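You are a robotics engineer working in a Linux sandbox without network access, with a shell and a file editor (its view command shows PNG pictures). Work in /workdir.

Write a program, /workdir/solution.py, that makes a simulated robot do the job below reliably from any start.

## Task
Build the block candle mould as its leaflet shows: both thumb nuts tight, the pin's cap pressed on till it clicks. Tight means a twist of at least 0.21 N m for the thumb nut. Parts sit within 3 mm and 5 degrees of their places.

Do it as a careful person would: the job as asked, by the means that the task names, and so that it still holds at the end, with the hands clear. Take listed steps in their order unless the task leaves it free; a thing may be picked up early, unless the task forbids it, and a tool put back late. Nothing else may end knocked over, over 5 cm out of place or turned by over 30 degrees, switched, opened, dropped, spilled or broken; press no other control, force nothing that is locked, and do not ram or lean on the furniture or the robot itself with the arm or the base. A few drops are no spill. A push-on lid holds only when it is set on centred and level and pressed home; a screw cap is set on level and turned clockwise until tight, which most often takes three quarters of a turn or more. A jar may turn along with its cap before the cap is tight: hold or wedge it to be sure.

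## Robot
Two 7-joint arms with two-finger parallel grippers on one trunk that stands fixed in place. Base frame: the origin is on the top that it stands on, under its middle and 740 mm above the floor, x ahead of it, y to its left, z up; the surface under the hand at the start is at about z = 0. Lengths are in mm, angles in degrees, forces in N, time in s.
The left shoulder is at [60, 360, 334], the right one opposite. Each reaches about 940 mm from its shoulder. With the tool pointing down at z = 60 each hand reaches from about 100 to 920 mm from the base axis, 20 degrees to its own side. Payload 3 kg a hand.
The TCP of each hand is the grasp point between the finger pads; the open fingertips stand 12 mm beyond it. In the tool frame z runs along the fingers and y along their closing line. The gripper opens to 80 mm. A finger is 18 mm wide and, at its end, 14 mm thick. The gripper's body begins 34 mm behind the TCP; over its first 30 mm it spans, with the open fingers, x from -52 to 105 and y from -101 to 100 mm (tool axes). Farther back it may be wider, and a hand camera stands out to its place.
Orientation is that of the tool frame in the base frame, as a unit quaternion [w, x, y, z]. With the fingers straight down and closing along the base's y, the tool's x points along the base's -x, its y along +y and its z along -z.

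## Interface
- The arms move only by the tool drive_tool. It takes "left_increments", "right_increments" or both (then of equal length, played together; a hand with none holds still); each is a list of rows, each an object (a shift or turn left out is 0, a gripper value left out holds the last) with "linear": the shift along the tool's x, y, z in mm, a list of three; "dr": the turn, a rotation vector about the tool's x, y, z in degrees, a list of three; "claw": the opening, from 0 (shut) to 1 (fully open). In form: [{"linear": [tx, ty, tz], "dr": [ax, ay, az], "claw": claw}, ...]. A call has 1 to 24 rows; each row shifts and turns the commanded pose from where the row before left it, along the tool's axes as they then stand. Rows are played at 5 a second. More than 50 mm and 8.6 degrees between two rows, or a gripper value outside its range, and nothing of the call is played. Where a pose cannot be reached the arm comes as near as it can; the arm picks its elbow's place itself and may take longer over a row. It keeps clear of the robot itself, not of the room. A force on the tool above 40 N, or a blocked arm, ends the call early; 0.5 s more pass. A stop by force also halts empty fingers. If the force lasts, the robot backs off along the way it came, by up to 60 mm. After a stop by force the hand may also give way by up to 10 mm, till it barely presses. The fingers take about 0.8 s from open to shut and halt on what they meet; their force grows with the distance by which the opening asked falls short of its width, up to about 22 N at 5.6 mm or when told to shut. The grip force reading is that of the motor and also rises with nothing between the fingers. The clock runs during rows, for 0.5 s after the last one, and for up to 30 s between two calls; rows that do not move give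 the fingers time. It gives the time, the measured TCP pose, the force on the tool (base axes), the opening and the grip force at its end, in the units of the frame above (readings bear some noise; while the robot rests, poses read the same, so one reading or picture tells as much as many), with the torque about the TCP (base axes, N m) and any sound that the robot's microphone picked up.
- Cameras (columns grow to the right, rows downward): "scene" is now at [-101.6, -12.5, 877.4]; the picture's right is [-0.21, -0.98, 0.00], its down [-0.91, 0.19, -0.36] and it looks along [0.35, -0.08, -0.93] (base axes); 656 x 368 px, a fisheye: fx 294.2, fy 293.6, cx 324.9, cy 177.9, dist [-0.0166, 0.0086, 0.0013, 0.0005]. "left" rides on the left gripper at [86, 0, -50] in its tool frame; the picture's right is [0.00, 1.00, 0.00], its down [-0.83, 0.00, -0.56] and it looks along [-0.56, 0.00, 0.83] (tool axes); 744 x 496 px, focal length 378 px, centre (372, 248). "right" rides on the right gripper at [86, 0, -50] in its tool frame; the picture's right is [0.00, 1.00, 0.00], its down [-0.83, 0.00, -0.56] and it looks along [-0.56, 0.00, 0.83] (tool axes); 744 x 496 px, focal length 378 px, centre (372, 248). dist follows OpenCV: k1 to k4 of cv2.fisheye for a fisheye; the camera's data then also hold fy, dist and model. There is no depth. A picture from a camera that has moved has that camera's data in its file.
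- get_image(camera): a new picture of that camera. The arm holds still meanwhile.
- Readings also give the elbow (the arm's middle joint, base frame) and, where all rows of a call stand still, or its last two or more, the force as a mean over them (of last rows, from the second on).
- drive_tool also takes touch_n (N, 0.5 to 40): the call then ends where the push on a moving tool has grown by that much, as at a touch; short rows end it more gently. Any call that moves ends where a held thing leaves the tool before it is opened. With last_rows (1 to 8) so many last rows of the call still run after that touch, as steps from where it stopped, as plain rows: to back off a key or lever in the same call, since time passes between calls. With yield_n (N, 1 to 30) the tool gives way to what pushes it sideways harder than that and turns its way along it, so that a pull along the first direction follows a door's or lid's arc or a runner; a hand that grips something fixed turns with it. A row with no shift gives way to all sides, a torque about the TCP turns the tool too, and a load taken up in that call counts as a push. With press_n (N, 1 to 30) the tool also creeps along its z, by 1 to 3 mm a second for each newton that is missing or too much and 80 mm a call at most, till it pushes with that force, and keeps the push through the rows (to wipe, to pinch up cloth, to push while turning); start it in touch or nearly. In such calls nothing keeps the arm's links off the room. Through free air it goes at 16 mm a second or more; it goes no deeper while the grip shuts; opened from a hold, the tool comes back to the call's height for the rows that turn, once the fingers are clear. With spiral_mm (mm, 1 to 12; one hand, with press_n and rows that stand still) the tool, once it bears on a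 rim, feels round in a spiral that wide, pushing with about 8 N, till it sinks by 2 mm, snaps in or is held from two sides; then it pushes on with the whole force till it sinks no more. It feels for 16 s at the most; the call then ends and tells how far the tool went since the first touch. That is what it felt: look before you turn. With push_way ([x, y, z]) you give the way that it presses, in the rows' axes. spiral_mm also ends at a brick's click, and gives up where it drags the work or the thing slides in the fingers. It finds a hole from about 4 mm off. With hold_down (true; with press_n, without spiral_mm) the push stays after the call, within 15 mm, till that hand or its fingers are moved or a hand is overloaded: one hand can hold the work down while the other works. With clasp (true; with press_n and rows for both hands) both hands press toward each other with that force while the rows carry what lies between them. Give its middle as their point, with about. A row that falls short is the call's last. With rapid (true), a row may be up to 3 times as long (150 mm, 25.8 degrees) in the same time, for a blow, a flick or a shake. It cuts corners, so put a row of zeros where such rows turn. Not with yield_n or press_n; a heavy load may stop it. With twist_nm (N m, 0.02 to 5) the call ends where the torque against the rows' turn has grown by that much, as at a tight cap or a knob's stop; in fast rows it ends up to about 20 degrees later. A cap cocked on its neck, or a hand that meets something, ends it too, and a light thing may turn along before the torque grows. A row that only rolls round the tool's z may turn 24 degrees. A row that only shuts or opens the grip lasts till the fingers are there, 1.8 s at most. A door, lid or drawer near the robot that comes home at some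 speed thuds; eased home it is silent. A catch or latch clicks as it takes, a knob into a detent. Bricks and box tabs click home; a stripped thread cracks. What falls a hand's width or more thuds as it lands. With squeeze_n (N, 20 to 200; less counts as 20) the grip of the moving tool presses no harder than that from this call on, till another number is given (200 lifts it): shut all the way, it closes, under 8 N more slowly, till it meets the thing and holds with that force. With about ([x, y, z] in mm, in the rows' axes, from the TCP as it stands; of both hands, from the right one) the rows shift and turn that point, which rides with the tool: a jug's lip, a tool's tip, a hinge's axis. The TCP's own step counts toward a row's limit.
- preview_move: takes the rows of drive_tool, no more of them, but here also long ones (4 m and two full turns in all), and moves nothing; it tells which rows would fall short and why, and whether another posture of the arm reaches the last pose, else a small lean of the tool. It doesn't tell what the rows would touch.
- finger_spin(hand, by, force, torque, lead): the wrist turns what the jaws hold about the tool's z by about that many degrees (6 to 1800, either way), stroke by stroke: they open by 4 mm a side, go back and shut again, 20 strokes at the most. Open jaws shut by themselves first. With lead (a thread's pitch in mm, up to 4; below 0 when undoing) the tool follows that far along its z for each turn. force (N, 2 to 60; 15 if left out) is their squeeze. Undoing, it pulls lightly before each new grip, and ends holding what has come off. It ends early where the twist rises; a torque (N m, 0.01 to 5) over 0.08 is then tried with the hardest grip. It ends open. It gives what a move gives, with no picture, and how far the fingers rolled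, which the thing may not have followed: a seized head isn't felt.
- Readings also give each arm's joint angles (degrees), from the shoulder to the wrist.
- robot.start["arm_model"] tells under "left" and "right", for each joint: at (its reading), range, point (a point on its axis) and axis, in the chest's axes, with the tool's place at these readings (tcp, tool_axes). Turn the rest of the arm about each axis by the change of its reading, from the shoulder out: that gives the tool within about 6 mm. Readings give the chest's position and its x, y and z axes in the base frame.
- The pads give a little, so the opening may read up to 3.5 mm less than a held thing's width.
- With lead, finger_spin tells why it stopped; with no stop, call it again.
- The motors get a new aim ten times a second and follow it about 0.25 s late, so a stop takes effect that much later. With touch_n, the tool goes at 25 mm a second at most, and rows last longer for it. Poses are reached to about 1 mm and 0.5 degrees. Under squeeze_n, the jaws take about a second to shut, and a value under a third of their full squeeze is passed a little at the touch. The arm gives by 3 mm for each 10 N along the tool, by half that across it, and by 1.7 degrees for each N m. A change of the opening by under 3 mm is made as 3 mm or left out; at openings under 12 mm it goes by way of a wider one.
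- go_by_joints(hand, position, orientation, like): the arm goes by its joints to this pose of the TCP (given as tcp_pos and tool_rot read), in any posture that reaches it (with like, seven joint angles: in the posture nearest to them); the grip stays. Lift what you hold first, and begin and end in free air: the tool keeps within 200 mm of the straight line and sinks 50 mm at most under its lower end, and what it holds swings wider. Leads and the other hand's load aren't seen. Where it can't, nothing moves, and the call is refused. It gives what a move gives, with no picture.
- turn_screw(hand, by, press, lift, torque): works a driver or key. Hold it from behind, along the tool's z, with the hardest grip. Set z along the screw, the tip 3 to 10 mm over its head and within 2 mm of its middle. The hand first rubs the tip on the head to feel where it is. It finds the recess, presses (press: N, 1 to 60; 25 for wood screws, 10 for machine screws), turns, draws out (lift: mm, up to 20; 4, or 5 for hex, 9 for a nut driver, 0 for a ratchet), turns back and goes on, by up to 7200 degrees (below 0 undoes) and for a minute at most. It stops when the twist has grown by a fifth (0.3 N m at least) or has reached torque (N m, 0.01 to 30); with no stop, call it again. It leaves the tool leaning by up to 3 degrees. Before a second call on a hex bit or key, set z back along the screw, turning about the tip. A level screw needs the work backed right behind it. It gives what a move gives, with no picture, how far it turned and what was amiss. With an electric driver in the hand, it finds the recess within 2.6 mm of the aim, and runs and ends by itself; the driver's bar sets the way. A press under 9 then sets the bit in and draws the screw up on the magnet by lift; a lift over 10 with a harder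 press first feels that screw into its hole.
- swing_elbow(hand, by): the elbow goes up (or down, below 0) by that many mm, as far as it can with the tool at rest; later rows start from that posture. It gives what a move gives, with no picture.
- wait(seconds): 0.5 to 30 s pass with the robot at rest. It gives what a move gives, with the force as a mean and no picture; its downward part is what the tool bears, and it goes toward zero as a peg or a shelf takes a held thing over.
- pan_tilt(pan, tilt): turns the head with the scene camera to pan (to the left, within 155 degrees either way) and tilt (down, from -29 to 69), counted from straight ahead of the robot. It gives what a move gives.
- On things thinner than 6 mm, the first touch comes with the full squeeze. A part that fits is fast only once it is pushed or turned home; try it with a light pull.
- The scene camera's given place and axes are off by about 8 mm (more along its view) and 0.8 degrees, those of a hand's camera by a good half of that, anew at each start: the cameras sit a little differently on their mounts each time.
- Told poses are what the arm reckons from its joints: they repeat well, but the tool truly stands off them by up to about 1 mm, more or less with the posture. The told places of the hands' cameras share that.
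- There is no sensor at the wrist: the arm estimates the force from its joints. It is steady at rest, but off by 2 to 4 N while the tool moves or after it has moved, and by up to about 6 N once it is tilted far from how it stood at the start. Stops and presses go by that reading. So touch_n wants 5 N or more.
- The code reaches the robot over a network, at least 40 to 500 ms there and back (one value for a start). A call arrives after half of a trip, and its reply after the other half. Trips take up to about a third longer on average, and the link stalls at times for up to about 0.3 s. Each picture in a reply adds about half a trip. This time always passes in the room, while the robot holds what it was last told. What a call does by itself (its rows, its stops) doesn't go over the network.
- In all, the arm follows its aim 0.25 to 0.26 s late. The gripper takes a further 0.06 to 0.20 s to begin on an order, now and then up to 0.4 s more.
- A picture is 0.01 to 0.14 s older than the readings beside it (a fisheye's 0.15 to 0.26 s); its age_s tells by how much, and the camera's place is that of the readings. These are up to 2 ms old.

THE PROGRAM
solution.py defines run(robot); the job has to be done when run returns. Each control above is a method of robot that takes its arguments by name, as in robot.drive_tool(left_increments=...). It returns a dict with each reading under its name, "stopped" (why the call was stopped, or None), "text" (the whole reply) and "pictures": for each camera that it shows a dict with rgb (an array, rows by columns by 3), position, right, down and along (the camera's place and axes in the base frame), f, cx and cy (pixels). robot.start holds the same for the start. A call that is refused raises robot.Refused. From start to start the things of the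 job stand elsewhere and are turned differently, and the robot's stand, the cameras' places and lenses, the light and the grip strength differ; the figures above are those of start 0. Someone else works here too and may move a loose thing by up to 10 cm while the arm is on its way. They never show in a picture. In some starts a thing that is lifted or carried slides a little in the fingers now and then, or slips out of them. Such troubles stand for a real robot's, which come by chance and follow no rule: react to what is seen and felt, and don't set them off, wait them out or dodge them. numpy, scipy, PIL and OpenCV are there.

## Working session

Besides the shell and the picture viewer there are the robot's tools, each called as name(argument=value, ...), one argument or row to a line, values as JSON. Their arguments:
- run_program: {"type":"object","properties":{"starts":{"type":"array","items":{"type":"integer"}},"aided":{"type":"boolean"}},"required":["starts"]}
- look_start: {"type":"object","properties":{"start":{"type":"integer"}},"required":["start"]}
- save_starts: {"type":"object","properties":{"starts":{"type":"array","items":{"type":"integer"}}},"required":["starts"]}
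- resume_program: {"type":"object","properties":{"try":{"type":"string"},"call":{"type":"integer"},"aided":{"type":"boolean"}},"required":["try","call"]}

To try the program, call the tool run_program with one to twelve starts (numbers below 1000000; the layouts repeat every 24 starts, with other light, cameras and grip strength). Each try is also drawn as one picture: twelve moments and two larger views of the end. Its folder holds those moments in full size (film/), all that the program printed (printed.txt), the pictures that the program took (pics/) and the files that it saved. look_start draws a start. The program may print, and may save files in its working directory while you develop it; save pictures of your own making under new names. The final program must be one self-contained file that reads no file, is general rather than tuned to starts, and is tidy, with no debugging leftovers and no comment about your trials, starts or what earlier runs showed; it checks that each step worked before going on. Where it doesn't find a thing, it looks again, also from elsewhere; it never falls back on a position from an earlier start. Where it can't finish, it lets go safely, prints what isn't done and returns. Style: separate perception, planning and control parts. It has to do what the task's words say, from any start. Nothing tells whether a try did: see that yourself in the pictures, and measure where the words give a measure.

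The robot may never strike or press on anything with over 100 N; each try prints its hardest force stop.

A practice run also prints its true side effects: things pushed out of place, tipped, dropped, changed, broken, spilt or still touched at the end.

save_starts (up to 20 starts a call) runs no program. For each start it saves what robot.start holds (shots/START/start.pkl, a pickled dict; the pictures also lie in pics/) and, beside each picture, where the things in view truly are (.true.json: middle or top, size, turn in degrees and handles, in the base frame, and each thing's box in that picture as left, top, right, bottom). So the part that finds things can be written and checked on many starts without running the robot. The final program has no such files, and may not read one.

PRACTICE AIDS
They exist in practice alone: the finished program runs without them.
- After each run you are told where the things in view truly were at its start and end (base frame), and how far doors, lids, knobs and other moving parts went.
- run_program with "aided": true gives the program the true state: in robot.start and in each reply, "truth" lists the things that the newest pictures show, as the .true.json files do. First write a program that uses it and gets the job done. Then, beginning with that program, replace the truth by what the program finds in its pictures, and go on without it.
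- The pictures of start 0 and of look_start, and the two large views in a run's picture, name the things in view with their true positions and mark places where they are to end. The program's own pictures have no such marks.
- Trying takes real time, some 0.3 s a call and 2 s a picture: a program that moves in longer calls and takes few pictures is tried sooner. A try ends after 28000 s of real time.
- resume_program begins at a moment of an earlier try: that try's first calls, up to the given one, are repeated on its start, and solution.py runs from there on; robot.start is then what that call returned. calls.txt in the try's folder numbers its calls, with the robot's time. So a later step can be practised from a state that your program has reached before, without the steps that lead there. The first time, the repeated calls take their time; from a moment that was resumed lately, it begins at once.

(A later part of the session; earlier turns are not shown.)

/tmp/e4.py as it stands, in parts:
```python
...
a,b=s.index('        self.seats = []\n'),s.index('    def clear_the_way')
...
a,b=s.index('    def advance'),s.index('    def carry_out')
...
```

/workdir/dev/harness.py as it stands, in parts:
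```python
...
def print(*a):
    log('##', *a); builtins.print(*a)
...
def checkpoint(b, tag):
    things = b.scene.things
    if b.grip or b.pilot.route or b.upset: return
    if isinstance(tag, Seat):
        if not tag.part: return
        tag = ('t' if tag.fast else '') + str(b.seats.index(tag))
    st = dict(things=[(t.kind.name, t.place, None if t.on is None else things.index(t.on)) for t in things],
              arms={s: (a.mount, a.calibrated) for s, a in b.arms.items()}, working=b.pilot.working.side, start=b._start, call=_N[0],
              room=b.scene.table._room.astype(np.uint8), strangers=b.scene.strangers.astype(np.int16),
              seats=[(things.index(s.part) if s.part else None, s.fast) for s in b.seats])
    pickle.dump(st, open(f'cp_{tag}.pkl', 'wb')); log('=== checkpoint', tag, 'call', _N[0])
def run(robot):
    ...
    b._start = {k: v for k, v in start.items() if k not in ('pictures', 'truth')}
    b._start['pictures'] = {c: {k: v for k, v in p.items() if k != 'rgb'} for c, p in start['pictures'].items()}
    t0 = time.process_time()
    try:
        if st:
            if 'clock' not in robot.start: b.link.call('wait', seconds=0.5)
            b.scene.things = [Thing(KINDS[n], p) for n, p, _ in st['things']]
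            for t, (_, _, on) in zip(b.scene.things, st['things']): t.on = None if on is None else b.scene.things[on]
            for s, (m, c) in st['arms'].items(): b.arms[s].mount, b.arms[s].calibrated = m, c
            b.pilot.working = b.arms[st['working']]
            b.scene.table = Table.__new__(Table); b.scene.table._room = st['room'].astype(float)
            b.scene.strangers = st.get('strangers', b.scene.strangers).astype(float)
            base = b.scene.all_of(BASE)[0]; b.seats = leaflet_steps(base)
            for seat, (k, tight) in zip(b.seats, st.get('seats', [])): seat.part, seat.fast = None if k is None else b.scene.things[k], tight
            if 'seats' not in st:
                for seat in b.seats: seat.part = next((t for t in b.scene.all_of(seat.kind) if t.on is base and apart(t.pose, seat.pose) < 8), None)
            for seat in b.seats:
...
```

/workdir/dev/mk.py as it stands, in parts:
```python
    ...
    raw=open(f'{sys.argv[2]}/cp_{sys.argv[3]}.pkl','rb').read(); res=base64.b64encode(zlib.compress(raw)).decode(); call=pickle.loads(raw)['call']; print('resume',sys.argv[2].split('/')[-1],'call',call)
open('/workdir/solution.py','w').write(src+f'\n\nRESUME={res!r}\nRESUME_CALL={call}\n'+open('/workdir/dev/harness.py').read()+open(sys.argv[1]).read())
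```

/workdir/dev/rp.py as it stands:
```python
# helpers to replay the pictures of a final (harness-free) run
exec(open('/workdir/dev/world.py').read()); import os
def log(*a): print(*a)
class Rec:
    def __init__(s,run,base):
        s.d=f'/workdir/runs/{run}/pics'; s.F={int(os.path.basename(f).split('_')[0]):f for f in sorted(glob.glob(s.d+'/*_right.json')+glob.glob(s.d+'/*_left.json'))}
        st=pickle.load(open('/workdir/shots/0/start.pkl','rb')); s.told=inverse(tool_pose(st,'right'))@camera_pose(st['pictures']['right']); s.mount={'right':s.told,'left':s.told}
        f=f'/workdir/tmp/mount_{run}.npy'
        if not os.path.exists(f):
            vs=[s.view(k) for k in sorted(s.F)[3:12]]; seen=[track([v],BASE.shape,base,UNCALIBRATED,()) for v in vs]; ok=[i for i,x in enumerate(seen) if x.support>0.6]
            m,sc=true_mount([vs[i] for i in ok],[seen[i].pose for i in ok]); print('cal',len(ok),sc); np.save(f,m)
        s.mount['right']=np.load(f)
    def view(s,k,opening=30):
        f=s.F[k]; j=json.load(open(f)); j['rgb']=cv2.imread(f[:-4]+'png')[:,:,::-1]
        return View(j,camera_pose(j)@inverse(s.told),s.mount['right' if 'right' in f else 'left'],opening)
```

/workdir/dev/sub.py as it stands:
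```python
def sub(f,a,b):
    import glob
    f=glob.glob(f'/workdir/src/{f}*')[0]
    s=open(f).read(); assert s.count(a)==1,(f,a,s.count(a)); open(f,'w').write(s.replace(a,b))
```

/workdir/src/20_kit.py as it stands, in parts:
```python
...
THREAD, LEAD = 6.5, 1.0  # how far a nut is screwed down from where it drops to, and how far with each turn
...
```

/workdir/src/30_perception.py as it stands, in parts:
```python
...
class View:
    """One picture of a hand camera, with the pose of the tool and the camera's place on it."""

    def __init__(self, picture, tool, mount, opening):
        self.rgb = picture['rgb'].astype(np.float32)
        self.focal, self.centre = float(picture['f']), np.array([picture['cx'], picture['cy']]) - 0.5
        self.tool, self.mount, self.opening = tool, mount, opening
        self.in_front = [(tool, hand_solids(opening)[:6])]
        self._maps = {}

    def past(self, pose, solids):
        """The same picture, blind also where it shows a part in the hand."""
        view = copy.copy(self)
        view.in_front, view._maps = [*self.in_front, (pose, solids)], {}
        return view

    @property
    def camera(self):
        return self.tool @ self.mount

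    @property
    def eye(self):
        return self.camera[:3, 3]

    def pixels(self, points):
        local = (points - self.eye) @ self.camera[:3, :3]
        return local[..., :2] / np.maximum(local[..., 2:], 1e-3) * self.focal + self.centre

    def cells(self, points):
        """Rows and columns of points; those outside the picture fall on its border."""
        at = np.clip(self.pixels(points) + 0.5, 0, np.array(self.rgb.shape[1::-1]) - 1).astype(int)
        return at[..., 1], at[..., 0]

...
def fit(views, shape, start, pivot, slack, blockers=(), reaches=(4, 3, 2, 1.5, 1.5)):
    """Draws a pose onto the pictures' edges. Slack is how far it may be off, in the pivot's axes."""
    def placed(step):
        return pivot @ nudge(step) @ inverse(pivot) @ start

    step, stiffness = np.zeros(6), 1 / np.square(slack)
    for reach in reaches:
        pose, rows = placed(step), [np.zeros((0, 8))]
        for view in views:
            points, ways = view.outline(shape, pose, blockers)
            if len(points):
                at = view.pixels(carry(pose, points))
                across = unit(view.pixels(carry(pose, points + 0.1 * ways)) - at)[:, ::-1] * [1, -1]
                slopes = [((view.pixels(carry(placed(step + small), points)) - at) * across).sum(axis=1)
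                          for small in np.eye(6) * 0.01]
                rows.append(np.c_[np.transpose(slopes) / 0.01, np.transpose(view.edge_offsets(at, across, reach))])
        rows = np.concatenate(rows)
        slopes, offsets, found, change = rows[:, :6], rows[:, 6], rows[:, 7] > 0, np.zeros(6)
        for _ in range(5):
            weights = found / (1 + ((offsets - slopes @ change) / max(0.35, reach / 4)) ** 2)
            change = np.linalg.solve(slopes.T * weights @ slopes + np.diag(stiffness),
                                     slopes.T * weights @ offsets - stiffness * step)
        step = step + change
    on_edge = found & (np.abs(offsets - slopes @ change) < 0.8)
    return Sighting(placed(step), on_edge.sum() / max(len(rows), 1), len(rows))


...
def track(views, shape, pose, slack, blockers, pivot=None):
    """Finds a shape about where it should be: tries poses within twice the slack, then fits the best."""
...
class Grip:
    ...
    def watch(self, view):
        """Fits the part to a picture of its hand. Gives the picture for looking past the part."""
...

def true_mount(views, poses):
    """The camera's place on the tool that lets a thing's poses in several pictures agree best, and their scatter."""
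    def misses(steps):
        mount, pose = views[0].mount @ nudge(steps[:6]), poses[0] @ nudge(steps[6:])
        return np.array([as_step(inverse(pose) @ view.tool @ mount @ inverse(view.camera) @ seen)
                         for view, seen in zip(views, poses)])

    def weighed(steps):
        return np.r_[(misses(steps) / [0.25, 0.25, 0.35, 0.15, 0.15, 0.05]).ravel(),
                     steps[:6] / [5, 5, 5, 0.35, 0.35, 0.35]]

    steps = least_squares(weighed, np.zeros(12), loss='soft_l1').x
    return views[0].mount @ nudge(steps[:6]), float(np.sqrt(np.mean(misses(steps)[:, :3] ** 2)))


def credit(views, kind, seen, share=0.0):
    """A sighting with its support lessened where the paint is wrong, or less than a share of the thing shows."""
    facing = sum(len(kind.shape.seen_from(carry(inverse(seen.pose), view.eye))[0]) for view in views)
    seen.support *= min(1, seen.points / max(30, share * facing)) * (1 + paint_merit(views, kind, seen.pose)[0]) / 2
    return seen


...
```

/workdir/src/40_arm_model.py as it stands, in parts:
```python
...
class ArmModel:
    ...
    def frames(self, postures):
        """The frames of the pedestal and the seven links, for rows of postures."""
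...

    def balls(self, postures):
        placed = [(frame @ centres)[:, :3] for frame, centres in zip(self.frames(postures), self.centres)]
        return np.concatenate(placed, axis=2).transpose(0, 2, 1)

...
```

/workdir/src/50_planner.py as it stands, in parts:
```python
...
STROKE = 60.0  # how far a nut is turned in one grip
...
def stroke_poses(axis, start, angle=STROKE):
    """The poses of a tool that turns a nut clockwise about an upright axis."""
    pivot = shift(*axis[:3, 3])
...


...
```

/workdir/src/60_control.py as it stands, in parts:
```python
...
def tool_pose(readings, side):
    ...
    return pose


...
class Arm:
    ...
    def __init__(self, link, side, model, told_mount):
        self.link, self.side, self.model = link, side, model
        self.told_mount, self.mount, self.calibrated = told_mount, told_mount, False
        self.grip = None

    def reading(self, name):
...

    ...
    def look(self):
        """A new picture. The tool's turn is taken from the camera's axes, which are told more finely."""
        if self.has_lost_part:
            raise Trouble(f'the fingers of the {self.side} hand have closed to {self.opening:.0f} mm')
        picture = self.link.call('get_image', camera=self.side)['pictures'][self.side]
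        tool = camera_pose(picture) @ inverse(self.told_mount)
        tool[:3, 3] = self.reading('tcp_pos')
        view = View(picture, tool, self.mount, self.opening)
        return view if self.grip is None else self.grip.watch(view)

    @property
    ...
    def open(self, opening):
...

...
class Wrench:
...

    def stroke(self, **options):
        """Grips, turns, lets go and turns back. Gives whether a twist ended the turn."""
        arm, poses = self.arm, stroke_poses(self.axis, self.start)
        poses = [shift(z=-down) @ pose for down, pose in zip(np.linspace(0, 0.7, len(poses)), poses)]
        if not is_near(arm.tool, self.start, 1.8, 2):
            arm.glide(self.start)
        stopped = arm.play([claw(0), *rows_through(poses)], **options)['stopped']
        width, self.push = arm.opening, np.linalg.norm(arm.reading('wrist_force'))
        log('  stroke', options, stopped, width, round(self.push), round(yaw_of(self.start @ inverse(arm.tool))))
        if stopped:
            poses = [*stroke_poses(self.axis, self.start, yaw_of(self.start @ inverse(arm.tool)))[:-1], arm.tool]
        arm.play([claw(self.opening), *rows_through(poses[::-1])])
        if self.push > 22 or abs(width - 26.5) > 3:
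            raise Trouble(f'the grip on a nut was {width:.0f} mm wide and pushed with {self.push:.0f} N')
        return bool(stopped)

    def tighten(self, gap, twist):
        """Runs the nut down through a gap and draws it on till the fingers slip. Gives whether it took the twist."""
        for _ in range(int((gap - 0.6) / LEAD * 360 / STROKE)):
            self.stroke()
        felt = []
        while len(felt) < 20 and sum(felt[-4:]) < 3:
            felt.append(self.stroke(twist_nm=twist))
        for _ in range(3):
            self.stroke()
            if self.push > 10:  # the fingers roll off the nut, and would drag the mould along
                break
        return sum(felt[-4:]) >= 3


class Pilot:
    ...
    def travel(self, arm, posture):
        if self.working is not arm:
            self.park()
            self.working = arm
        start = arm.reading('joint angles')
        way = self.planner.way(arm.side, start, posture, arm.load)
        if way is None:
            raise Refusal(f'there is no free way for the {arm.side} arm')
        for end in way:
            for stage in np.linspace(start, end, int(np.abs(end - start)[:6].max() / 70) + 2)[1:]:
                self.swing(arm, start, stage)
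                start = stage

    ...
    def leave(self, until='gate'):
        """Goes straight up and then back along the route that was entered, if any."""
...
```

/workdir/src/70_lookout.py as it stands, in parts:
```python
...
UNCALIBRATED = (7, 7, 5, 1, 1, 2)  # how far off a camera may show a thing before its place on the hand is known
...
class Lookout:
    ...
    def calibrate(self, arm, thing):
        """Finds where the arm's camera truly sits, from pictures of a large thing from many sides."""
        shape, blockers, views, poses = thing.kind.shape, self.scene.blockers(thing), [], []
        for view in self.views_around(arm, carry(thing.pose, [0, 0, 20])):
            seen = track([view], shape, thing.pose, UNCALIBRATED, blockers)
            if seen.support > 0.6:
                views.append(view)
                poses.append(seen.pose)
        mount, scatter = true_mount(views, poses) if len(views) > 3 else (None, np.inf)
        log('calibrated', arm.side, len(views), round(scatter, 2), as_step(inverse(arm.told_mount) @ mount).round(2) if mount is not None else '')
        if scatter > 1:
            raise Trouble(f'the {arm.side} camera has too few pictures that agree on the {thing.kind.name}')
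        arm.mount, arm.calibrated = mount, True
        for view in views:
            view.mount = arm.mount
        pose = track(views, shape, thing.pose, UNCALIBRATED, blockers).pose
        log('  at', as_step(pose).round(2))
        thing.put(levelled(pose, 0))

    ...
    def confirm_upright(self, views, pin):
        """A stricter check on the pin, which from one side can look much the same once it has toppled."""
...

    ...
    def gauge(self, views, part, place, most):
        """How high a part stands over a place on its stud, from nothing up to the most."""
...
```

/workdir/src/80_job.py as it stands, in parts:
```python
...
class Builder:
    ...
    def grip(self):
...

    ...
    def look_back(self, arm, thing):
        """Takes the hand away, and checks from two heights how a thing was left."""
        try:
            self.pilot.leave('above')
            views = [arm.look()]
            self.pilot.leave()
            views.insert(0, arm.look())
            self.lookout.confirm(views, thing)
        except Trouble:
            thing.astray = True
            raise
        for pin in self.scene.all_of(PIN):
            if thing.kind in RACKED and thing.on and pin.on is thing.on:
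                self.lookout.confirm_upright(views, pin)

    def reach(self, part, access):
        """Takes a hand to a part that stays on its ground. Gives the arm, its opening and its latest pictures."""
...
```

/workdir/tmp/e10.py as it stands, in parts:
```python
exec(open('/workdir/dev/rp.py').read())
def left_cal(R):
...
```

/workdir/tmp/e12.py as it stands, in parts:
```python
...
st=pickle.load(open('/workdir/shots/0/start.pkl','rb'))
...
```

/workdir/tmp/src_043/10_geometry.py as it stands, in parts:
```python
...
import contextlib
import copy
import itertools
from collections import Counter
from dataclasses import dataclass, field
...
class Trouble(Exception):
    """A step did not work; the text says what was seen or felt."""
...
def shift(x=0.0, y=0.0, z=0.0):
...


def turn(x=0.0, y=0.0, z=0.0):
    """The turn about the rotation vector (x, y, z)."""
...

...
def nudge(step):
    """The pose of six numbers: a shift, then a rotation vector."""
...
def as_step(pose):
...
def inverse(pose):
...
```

```bash
cd /workdir; python3 - <<'EOF'
exec(open('/workdir/dev/sub.py').read())
s=open('src/30_perception.py').read()
a=s.index('def true_mount('); b=s.index('def credit(')
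s=s[:a]+'''def calibration(views, poses, strays):
    """What lets the poses of a thing on the table agree best in several pictures.

    Gives the camera's place on the tool, the errors of the joints' zeros, and the scatter that is left.
    Strays gives, for such errors, how the tool stood off its told pose in each picture.
    """
    def misses(steps):
        mount, pose = views[0].mount @ nudge(steps[:6]), poses[0] @ nudge(steps[6:12])
        return np.array([as_step(inverse(pose) @ view.tool @ stray @ mount @ inverse(view.camera) @ seen)
                         for view, stray, seen in zip(views, strays(steps[12:]), poses)])

    def weighed(steps):
        off_table = (poses[0] @ nudge(steps[6:12]))[2, [0, 1, 3]]
        return np.r_[(misses(steps) / [0.25, 0.25, 0.35, 0.15, 0.15, 0.05]).ravel(), off_table / [0.001, 0.001, 0.3],
                     steps[:6] / [5, 5, 5, 0.35, 0.35, 0.35], steps[12:] / 0.1]

    steps = least_squares(weighed, np.zeros(19), loss='soft_l1').x
    return views[0].mount @ nudge(steps[:6]), steps[12:], float(np.sqrt(np.mean(misses(steps)[:, :3] ** 2)))


'''+s[b:]
open('src/30_perception.py','w').write(s)
sub('30','''    """One picture of a hand camera, with the pose of the tool and the camera's place on it."""

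    def __init__(self, picture, tool, mount, opening):''','''    """One picture of a hand camera, with the pose of the tool, the camera's place on it and the arm's posture."""

    def __init__(self, picture, tool, mount, opening, posture=None):''')
sub('30',"self.tool, self.mount, self.opening = tool, mount, opening","self.tool, self.mount, self.opening, self.posture = tool, mount, opening, posture")
sub('40','''    def balls(self, postures):''','''    def strays(self, postures, zeros):
        """How the tool stands off its told poses if the joints truly stand some degrees off their readings."""
        return np.linalg.inv(self.frames(postures)[-1]) @ self.frames(np.add(postures, zeros))[-1]

    def balls(self, postures):''')
sub('60','''        self.told_mount, self.mount, self.calibrated = told_mount, told_mount, False
''','''        self.told_mount, self.mount, self.zeros, self.calibrated = told_mount, told_mount, np.zeros(7), False
''')
sub('60','''    @property
    def tool(self):
        return tool_pose(self.link.readings, self.side)
''','''    @property
    def posture(self):
        return self.reading('joint angles')

    @property
    def tool(self):
        """The tool's pose as told, corrected for the errors of the joints' zeros."""
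        return tool_pose(self.link.readings, self.side) @ self.model.strays(self.posture, self.zeros)[0]
''')
sub('60','''        view = View(picture, tool, self.mount, self.opening)
        return view if self.grip is None else self.grip.watch(view)
''','''        tool = tool @ self.model.strays(self.posture, self.zeros)[0]
        view = View(picture, tool, self.mount, self.opening, self.posture)
        return view if self.grip is None else self.grip.watch(view)

    def correct(self, views):
        """Applies the calibration to pictures that were taken before it."""
        for view in views:
            view.mount = self.model.strays(view.posture, self.zeros)[0] @ self.mount
''')
sub('60',"start = arm.reading('joint angles')","start = arm.posture")
s=open('src/70_lookout.py').read()
a=s.index("        mount, scatter = true_mount("); b=s.index("        pose = track(views, shape, thing.pose, UNCALIBRATED, blockers).pose")
s=s[:a]+'''        strays = functools.partial(arm.model.strays, [view.posture for view in views])
        mount, zeros, scatter = calibration(views, poses, strays) if len(views) > 3 else (None, None, np.inf)
        log('calibrated', arm.side, len(views), round(scatter, 2), as_step(inverse(arm.told_mount) @ mount).round(2) if mount is not None else '', zeros)
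        if scatter > 1:
            raise Trouble(f'the {arm.side} camera has too few pictures that agree on the {thing.kind.name}')
        arm.mount, arm.zeros, arm.calibrated = mount, zeros, True
        arm.correct(views)
'''+s[b:]
open('src/70_lookout.py','w').write(s)
sub('70','''                for view in views:
                    view.mount = arm.mount
''','''                arm.correct(views)
''')
sub('70','''"""Finds where the arm's camera truly sits, from pictures of a large thing from many sides."""''','''"""Finds where the arm's camera sits and how far its joints read off, from pictures of a large thing."""''')
sub('10','import copy\n','import copy\nimport functools\n')
h=open('dev/harness.py').read()
h=h.replace("arms={s: (a.mount, a.calibrated) for","arms={s: (a.mount, a.calibrated, a.zeros) for").replace("for s, (m, c) in st['arms'].items(): b.arms[s].mount, b.arms[s].calibrated = m, c","for s, (m, c, *z) in st['arms'].items(): b.arms[s].mount, b.arms[s].calibrated, b.arms[s].zeros = m, c, (z[0] if z else np.zeros(7))")
open('dev/harness.py','w').write(h)
r=open('dev/rp.py').read()
r=r.replace("class Rec:","def true_mount(vs,ps):\n    m,z,sc=calibration(vs,ps,lambda z:[shift()]*len(vs)); return m,sc\nclass Rec:")
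open('dev/rp.py','w').write(r)
EOF
grep -n "joint angles\|true_mount" src/*.py
n=$(grep -n 'not seen on its stud' runs/048_start230/log.txt | head -1 | cut -d: -f1); sed -n "$((n-32)),$((n+1))p" runs/048_start230/log.txt | grep -v '^  stroke' | cut -c1-190
```

```text
src/60_control.py:60:        return self.reading('joint angles')
802 1684s drive r 9  p [304.8  -1.4 139.1] z [0. 0.] F [5.7 7.9 0.8] M [-0.26  0.13  0.03] w 25.3 [ 32   2  24 150  -2  28  96]  
803 1687s drive r 9  p [302.4  -3.1 139.8] z [0.   0.01] F [ 0.9 -0.3  0.2] M [-0.02  0.02 -0.02] w 35.4 [ 30   2  26 151  -1  27  35]  
804 1688s drive r 2  p [305.1  -2.9 139.3] z [-0.    0.01] F [ 1.7 -0.7  0.4] M [-0.14  0.1   0.04] w 35.4   
805 1691s drive r 9  p [306.   -2.2 139.1] z [ 0.01 -0.  ] F [1.6 2.5 1.6] M [-0.25 -0.18  0.08] w 26.9 [ 32   2  24 150  -2  28  96]  
806 1694s drive r 9  p [304.4  -2.7 139. ] z [0. 0.] F [ 0.   0.  -0.6] M [-0.13  0.    0.1 ] w 35.9 [ 30   2  26 150  -2  28  36]  
807 1698s drive r 9  p [305.2  -1.8 138.5] z [0.01 0.  ] F [5.  4.9 0. ] M [-0.03  0.13  0.24] w 26.9 [ 31   2  24 150  -2  27  96]  
808 1701s drive r 9  p [303.4  -2.7 138.6] z [0. 0.] F [1.6 0.3 0.8] M [0.01 0.   0.1 ] w 35.9 [ 30   2  26 150  -2  28  36]  
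809 1704s drive r 9  p [305.3  -1.5 139. ] z [0.01 0.  ] F [ 3.   6.8 -0.6] M [-0.27 -0.06  0.2 ] w 27.0 [ 31   2  24 150  -3  27  97]  
810 1708s drive r 9  p [303.9  -2.1 138.8] z [0. 0.] F [-0.5  1.3  0.4] M [-0.06 -0.04 -0.01] w 36.0 [ 30   2  26 150  -2  28  36]  
811 1710s drive r 9 {'twist_nm': 0.25} p [304.5  -4.1 138.9] z [ 0. -0.] F [-0.6 -1.6  0.2] M [-0.2  -0.29  0.11] w 26.9 [ 29   2  26 150  -2  28  37] stopped in row 3 (right hand): the torq
812 1711s drive r 2  p [305.2  -3.2 138.9] z [0.01 0.01] F [-0.7  0.2 -0.4] M [-0.11 -0.19  0.12] w 35.7   
813 1713s drive r 9 {'twist_nm': 0.25} p [305.5  -3.8 139. ] z [0. 0.] F [ 1.1 -0.2 -0.2] M [-0.09  0.03  0.21] w 26.7 [ 29   2  26 151  -2  27  36] stopped in row 3 (right hand): the torque
814 1714s drive r 2  p [305.5  -2.7 138.8] z [0. 0.] F [ 1.2 -0.6 -0.9] M [-0.01  0.05  0.16] w 35.7   
815 1716s drive r 9 {'twist_nm': 0.25} p [305.7  -4.  138.9] z [0.01 0.01] F [ 0.  -0.3  1.8] M [-0.47 -0.2  -0.01] w 26.7 [ 29   2  26 151  -2  27  36] stopped in row 3 (right hand): the to
816 1717s drive r 2  p [304.9  -2.8 138.7] z [-0.    0.01] F [ 0.8  1.  -0.1] M [-0.14 -0.04 -0.03] w 35.7   
817 1720s drive r 9  p [305.6  -1.7 138.9] z [0.01 0.  ] F [ 3.3  6.3 -0.1] M [-0.11  0.    0.23] w 27.0 [ 31   2  24 150  -3  27  97]  
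818 1724s drive r 9  p [303.9  -2.3 138.6] z [-0.  0.] F [ 2.4  0.2 -0.3] M [-0.19  0.11  0.12] w 35.0 [ 29   2  26 150  -2  28  35]  
819 1727s drive r 9  p [304.    2.3 139. ] z [0.01 0.01] F [-0.2 18.5 -0.3] M [-0.22 -0.11  0.23] w 25.3 [ 31   2  24 150  -3  27  97]  
820 1731s drive r 9  p [302.6  -4.  138.6] z [-0.    0.01] F [-2.3 -6.1  0.1] M [ 0.02 -0.02 -0.04] w 36.6 [ 29   2  26 151  -1  27  36]  
821 1733s drive r 7  p [303.2  -2.4 170.3] z [0.   0.01] F [ 0.   0.1 -0.5] M [ 0.01 -0.06 -0.14] w 36.0 [ 30  -4  26 150   3  33  32]  
822 1735s drive r 5  p [305.3  -2.3 209.3] z [0. 0.] F [1.3 0.6 0.6] M [-0.18  0.04 -0.08] w 36.0   
823 image right
   track 337 nut [823] d [ 0.1  -0.08  0.89  0.    0.    0.  ] z 128.7 sup 0.31 72
## Trouble: the nut is not seen on its stud.
824 1738s drive r 8  p [305.4  -2.  330.3] z [ 0.   -0.01] F [ 0.9  1.1 -1.8] M [-0.27  0.03 -0.17] w 36.0 [ 31 -21  23 139   9  61  27]  
```

```bash
cd /workdir; python3 - <<'EOF'
exec(open('/workdir/dev/sub.py').read())
sub('60','''    def stroke(self, **options):
        """Grips, turns, lets go and turns back. Gives whether a twist ended the turn."""
        arm, poses = self.arm, stroke_poses(self.axis, self.start)''','''    def stroke(self, angle=STROKE, **options):
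        """Grips, turns, lets go and turns back. Gives whether a twist ended the turn."""
        arm, poses = self.arm, stroke_poses(self.axis, self.start, angle)''')
sub('60','''        for _ in range(int((gap - 0.6) / LEAD * 360 / STROKE)):''','''        for _ in range(int((min(gap, THREAD) - 1.2) / LEAD * 360 / STROKE)):''')
sub('60','while len(felt) < 20 and','while len(felt) < 24 and')
sub('60','''        for _ in range(3):
            self.stroke()
            if self.push > 10:''','''        for _ in range(3):
            self.stroke(0.6 * STROKE)
            if self.push > 10:''')
sub('80','''        self.pilot.leave('above')
        gap = self.lookout.gauge([arm.look()], seat.part, shift(z=-THREAD) @ seat.pose, THREAD)
        self.pilot.leave()
''','''        views = self.look_back(arm, seat.on)
        gap = self.lookout.gauge(views, seat.part, shift(z=-THREAD) @ seat.pose, THREAD)
''')
sub('80','''"""Takes the hand away, and checks from two heights how a thing was left."""''','''"""Takes the hand away, and checks from two heights how a thing was left. Gives the pictures."""''')
sub('80','''                self.lookout.confirm_upright(views, pin)
''','''                self.lookout.confirm_upright(views, pin)
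        return views
''')
EOF
grep 'search' runs/048_start231/log.txt | tr -s ' '; cat dev/t_case.py; cat dev/world.py; python3 - <<'EOF'
import cv2,glob,numpy as np
a=cv2.imread('/workdir/runs/048_start231/v68.png')
def last(run,pat):
    import re
    L=open(f'/workdir/runs/{run}/log.txt').read().split('\n'); i=[k for k,l in enumerate(L) if pat in l][0]
    return [int(l.split()[0]) for l in L[:i] if ' image ' in l][-4:]
ks=last('048_start235','nut is found 82'); print(ks)
b=cv2.imread(f'/workdir/runs/048_start235/v{ks[0]}.png'); 
ks=last('048_start223','nut is found 76'); print(ks)
c=cv2.imread(f'/workdir/runs/048_start223/v{ks[0]}.png'); d=cv2.imread(f'/workdir/runs/048_start223/v{ks[2]}.png')
cv2.imwrite('/workdir/tmp/m.png',cv2.resize(np.vstack([np.hstack([a,b]),np.hstack([c,d])]),None,fx=0.9,fy=0.9,interpolation=cv2.INTER_AREA))
EOF
```

```text
search rack [ 337.5 -173.6 0.2 0.1 -0.1 -90.5] 0.85
search frame [ 432.7 -653. 12.6 0.2 -0.2 88. ] 0.78
search bar [ 344.8 -649.9 12.1 0.1 -0.1 88.1] 0.83
search pad [ 164.6 -414.4 0.2 -0.1 0. -0.3] 0.76
search nut [ 127.5 -708.2 0. -0. 0. 0. ] 0.86
search nut [ 200.1 -657.8 -0.1 -0. 0. 0. ] 0.85
search cap [ 134.6 -630.7 0.1 -0. -0. -0. ] 0.97
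# t_case.py case ... : plans cached replay cases (run:kind:back) or t_fall cases (kind/n) to the end
exec(open('/workdir/dev/t_map.py').read())
for a in sys.argv[1:]:
    if ':' in a: S,P,th,seat=cached(a)
    else: s,S,P,th,seat,steps=case(KINDS[a.split('/')[0]],int(a.split('/')[1]))
    kind=th.kind; out=f'{a} {th.middle.round()} tilt {tilt_of(th.pose):.0f}:'; t=time.time()
    for k in range(7):
        m=P.move([th],[seat])
        if not m:
            t0=time.time(); d=P.drag(th)
            if not d: out+=f' NONE({time.time()-t0:.0f}s)'; break
            out+=f' DRAG{d[0][:2].round()}{d[1][1].side[0]}{tilt_of(d[1][1].work@FINGERS_DOWN):.0f}({d[1][1].cost:.0f},{time.time()-t0:.0f}s)'; p=shift(*d[0])@th.pose
            th.put(settle(kind,p,90) if 45<tilt_of(p)<135 and kind is not PIN else p); continue
        pose=m.seat.pose@m.twin
        out+=f" {m.bring.side[0]}{[round(np.degrees(np.arcsin(np.clip(r.work[2,0],-1,1)))) for r in (m.fetch,m.bring)]}({m.cost:.0f})>{m.seat.on.kind.name if m.seat.on else 'table'}"
        if m.seat is seat: break
        th.put(settle(kind,pose,m.seat.tilt) if m.seat.tilt else upright(*pose[:2,3],0,20) if m.seat.tilt==0 else m.seat.pose if m.seat.on else pose,m.seat.on)
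    print(out,f'{time.time()-t:.0f}s',flush=True)
exec(open('/workdir/dev/env.py').read())
LL=pickle.load(open('/workdir/dev/layouts.pkl','rb'))
def world(s):
    L=LL[s]; S=Scene(); st=pickle.load(open(f'/workdir/shots/{s}/start.pkl','rb'))
    M={h:ArmModel(st['arm_model'][h],np.array(st['chest position'])) for h in('left','right')}
    for n,k in {'mould base':BASE,'top frame':FRAME,'centring bar':BAR,'mould pad':PAD,'thumb nut':NUT,'pin cap':CAP}.items():
        for e in L[n]: S.things.append(Thing(k,upright(*e[:2],0,e[3])@k.rest))
    for e in L['mould leaflet']+L.get('puzzle leaflet',[(L['mould leaflet'][0][0],L['mould leaflet'][0][1]+560,0,-90)]): S.things.append(Thing(LEAFLET,upright(*e[:2],0,e[3])@shift(y=-96)@LEAFLET.rest))
    P=np.array(L['corner post']); rack=Thing(RACK,upright(*P[:,:2].mean(0),0,P[0,3])@shift(26.5,-78.5)); S.things.append(rack)
    for i,sl in enumerate(rack_slots(rack)):
        if i<5 or i in(5,7,10,12): S.things.append(Thing(sl.kind,sl.place,rack))
    S.table=Table([mkview(pickle.load(open(rundir(s)+f'/{o}.pkl','rb'))[0]) for o in('o1','o2')])
    return S,Planner(S,M)
def pitch_of(hold): return round(np.degrees(np.arcsin(np.clip(-hold.pose[2,0],-1,1))))
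KINDS = {k.name: k for k in (BASE, RACK, REST, LEAFLET, PAD, PIN, POST, FLUTED_WALL, SMOOTH_WALL, FRAME, BAR, NUT, CAP)}
def fromcp(d,tag):
    st=pickle.load(open(sorted(glob.glob(f'/workdir/runs/{d}*'))[0]+f'/cp_{tag}.pkl','rb')); S=Scene(); s0=st['start']
    S.things=[Thing(KINDS[n],p) for n,p,_ in st['things']]
    for t,(_,_,on) in zip(S.things,st['things']): t.on=None if on is None else S.things[on]
    S.table=Table.__new__(Table); S.table._room=st['room'].astype(float)
    return S,Planner(S,{h:ArmModel(s0['arm_model'][h],np.array(s0['chest position'])) for h in('left','right')})
[665, 668, 672, 676]
[834, 837, 841, 845]
```

View /workdir/tmp/m.png

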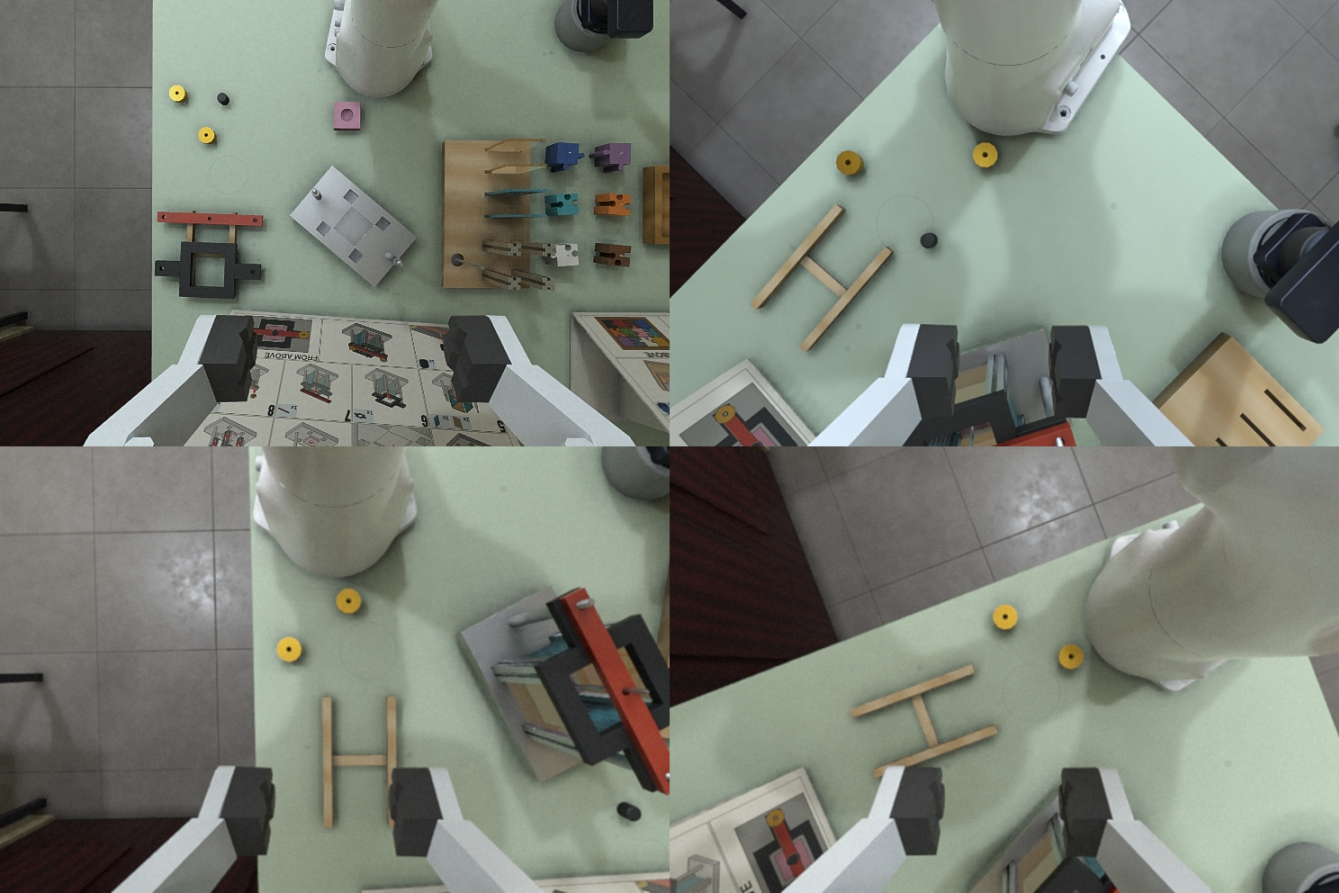

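```bash
cd /workdir; ls; wc -l src/*; ls runs | tail -30
```

```text
__pycache__
dev
log.txt
pics
runs
shots
solution.py
src
start0
tmp
   170 src/10_geometry.py
   377 src/20_kit.py
   483 src/30_perception.py
   138 src/40_arm_model.py
   474 src/50_planner.py
   296 src/60_control.py
   268 src/70_lookout.py
   386 src/80_job.py
  2592 total
042_start2
042_start9
043_start72
043_start73
043_start74
043_start75
043_start76
043_start83
043_start85
043_start86
043_start88
043_start89
043_start90
043_start91
044_start86
045_start88
046_start88
047_start73
048_start217
048_start218
048_start220
048_start223
048_start226
048_start227
048_start230
048_start231
048_start232
048_start235
048_start236
048_start238
```

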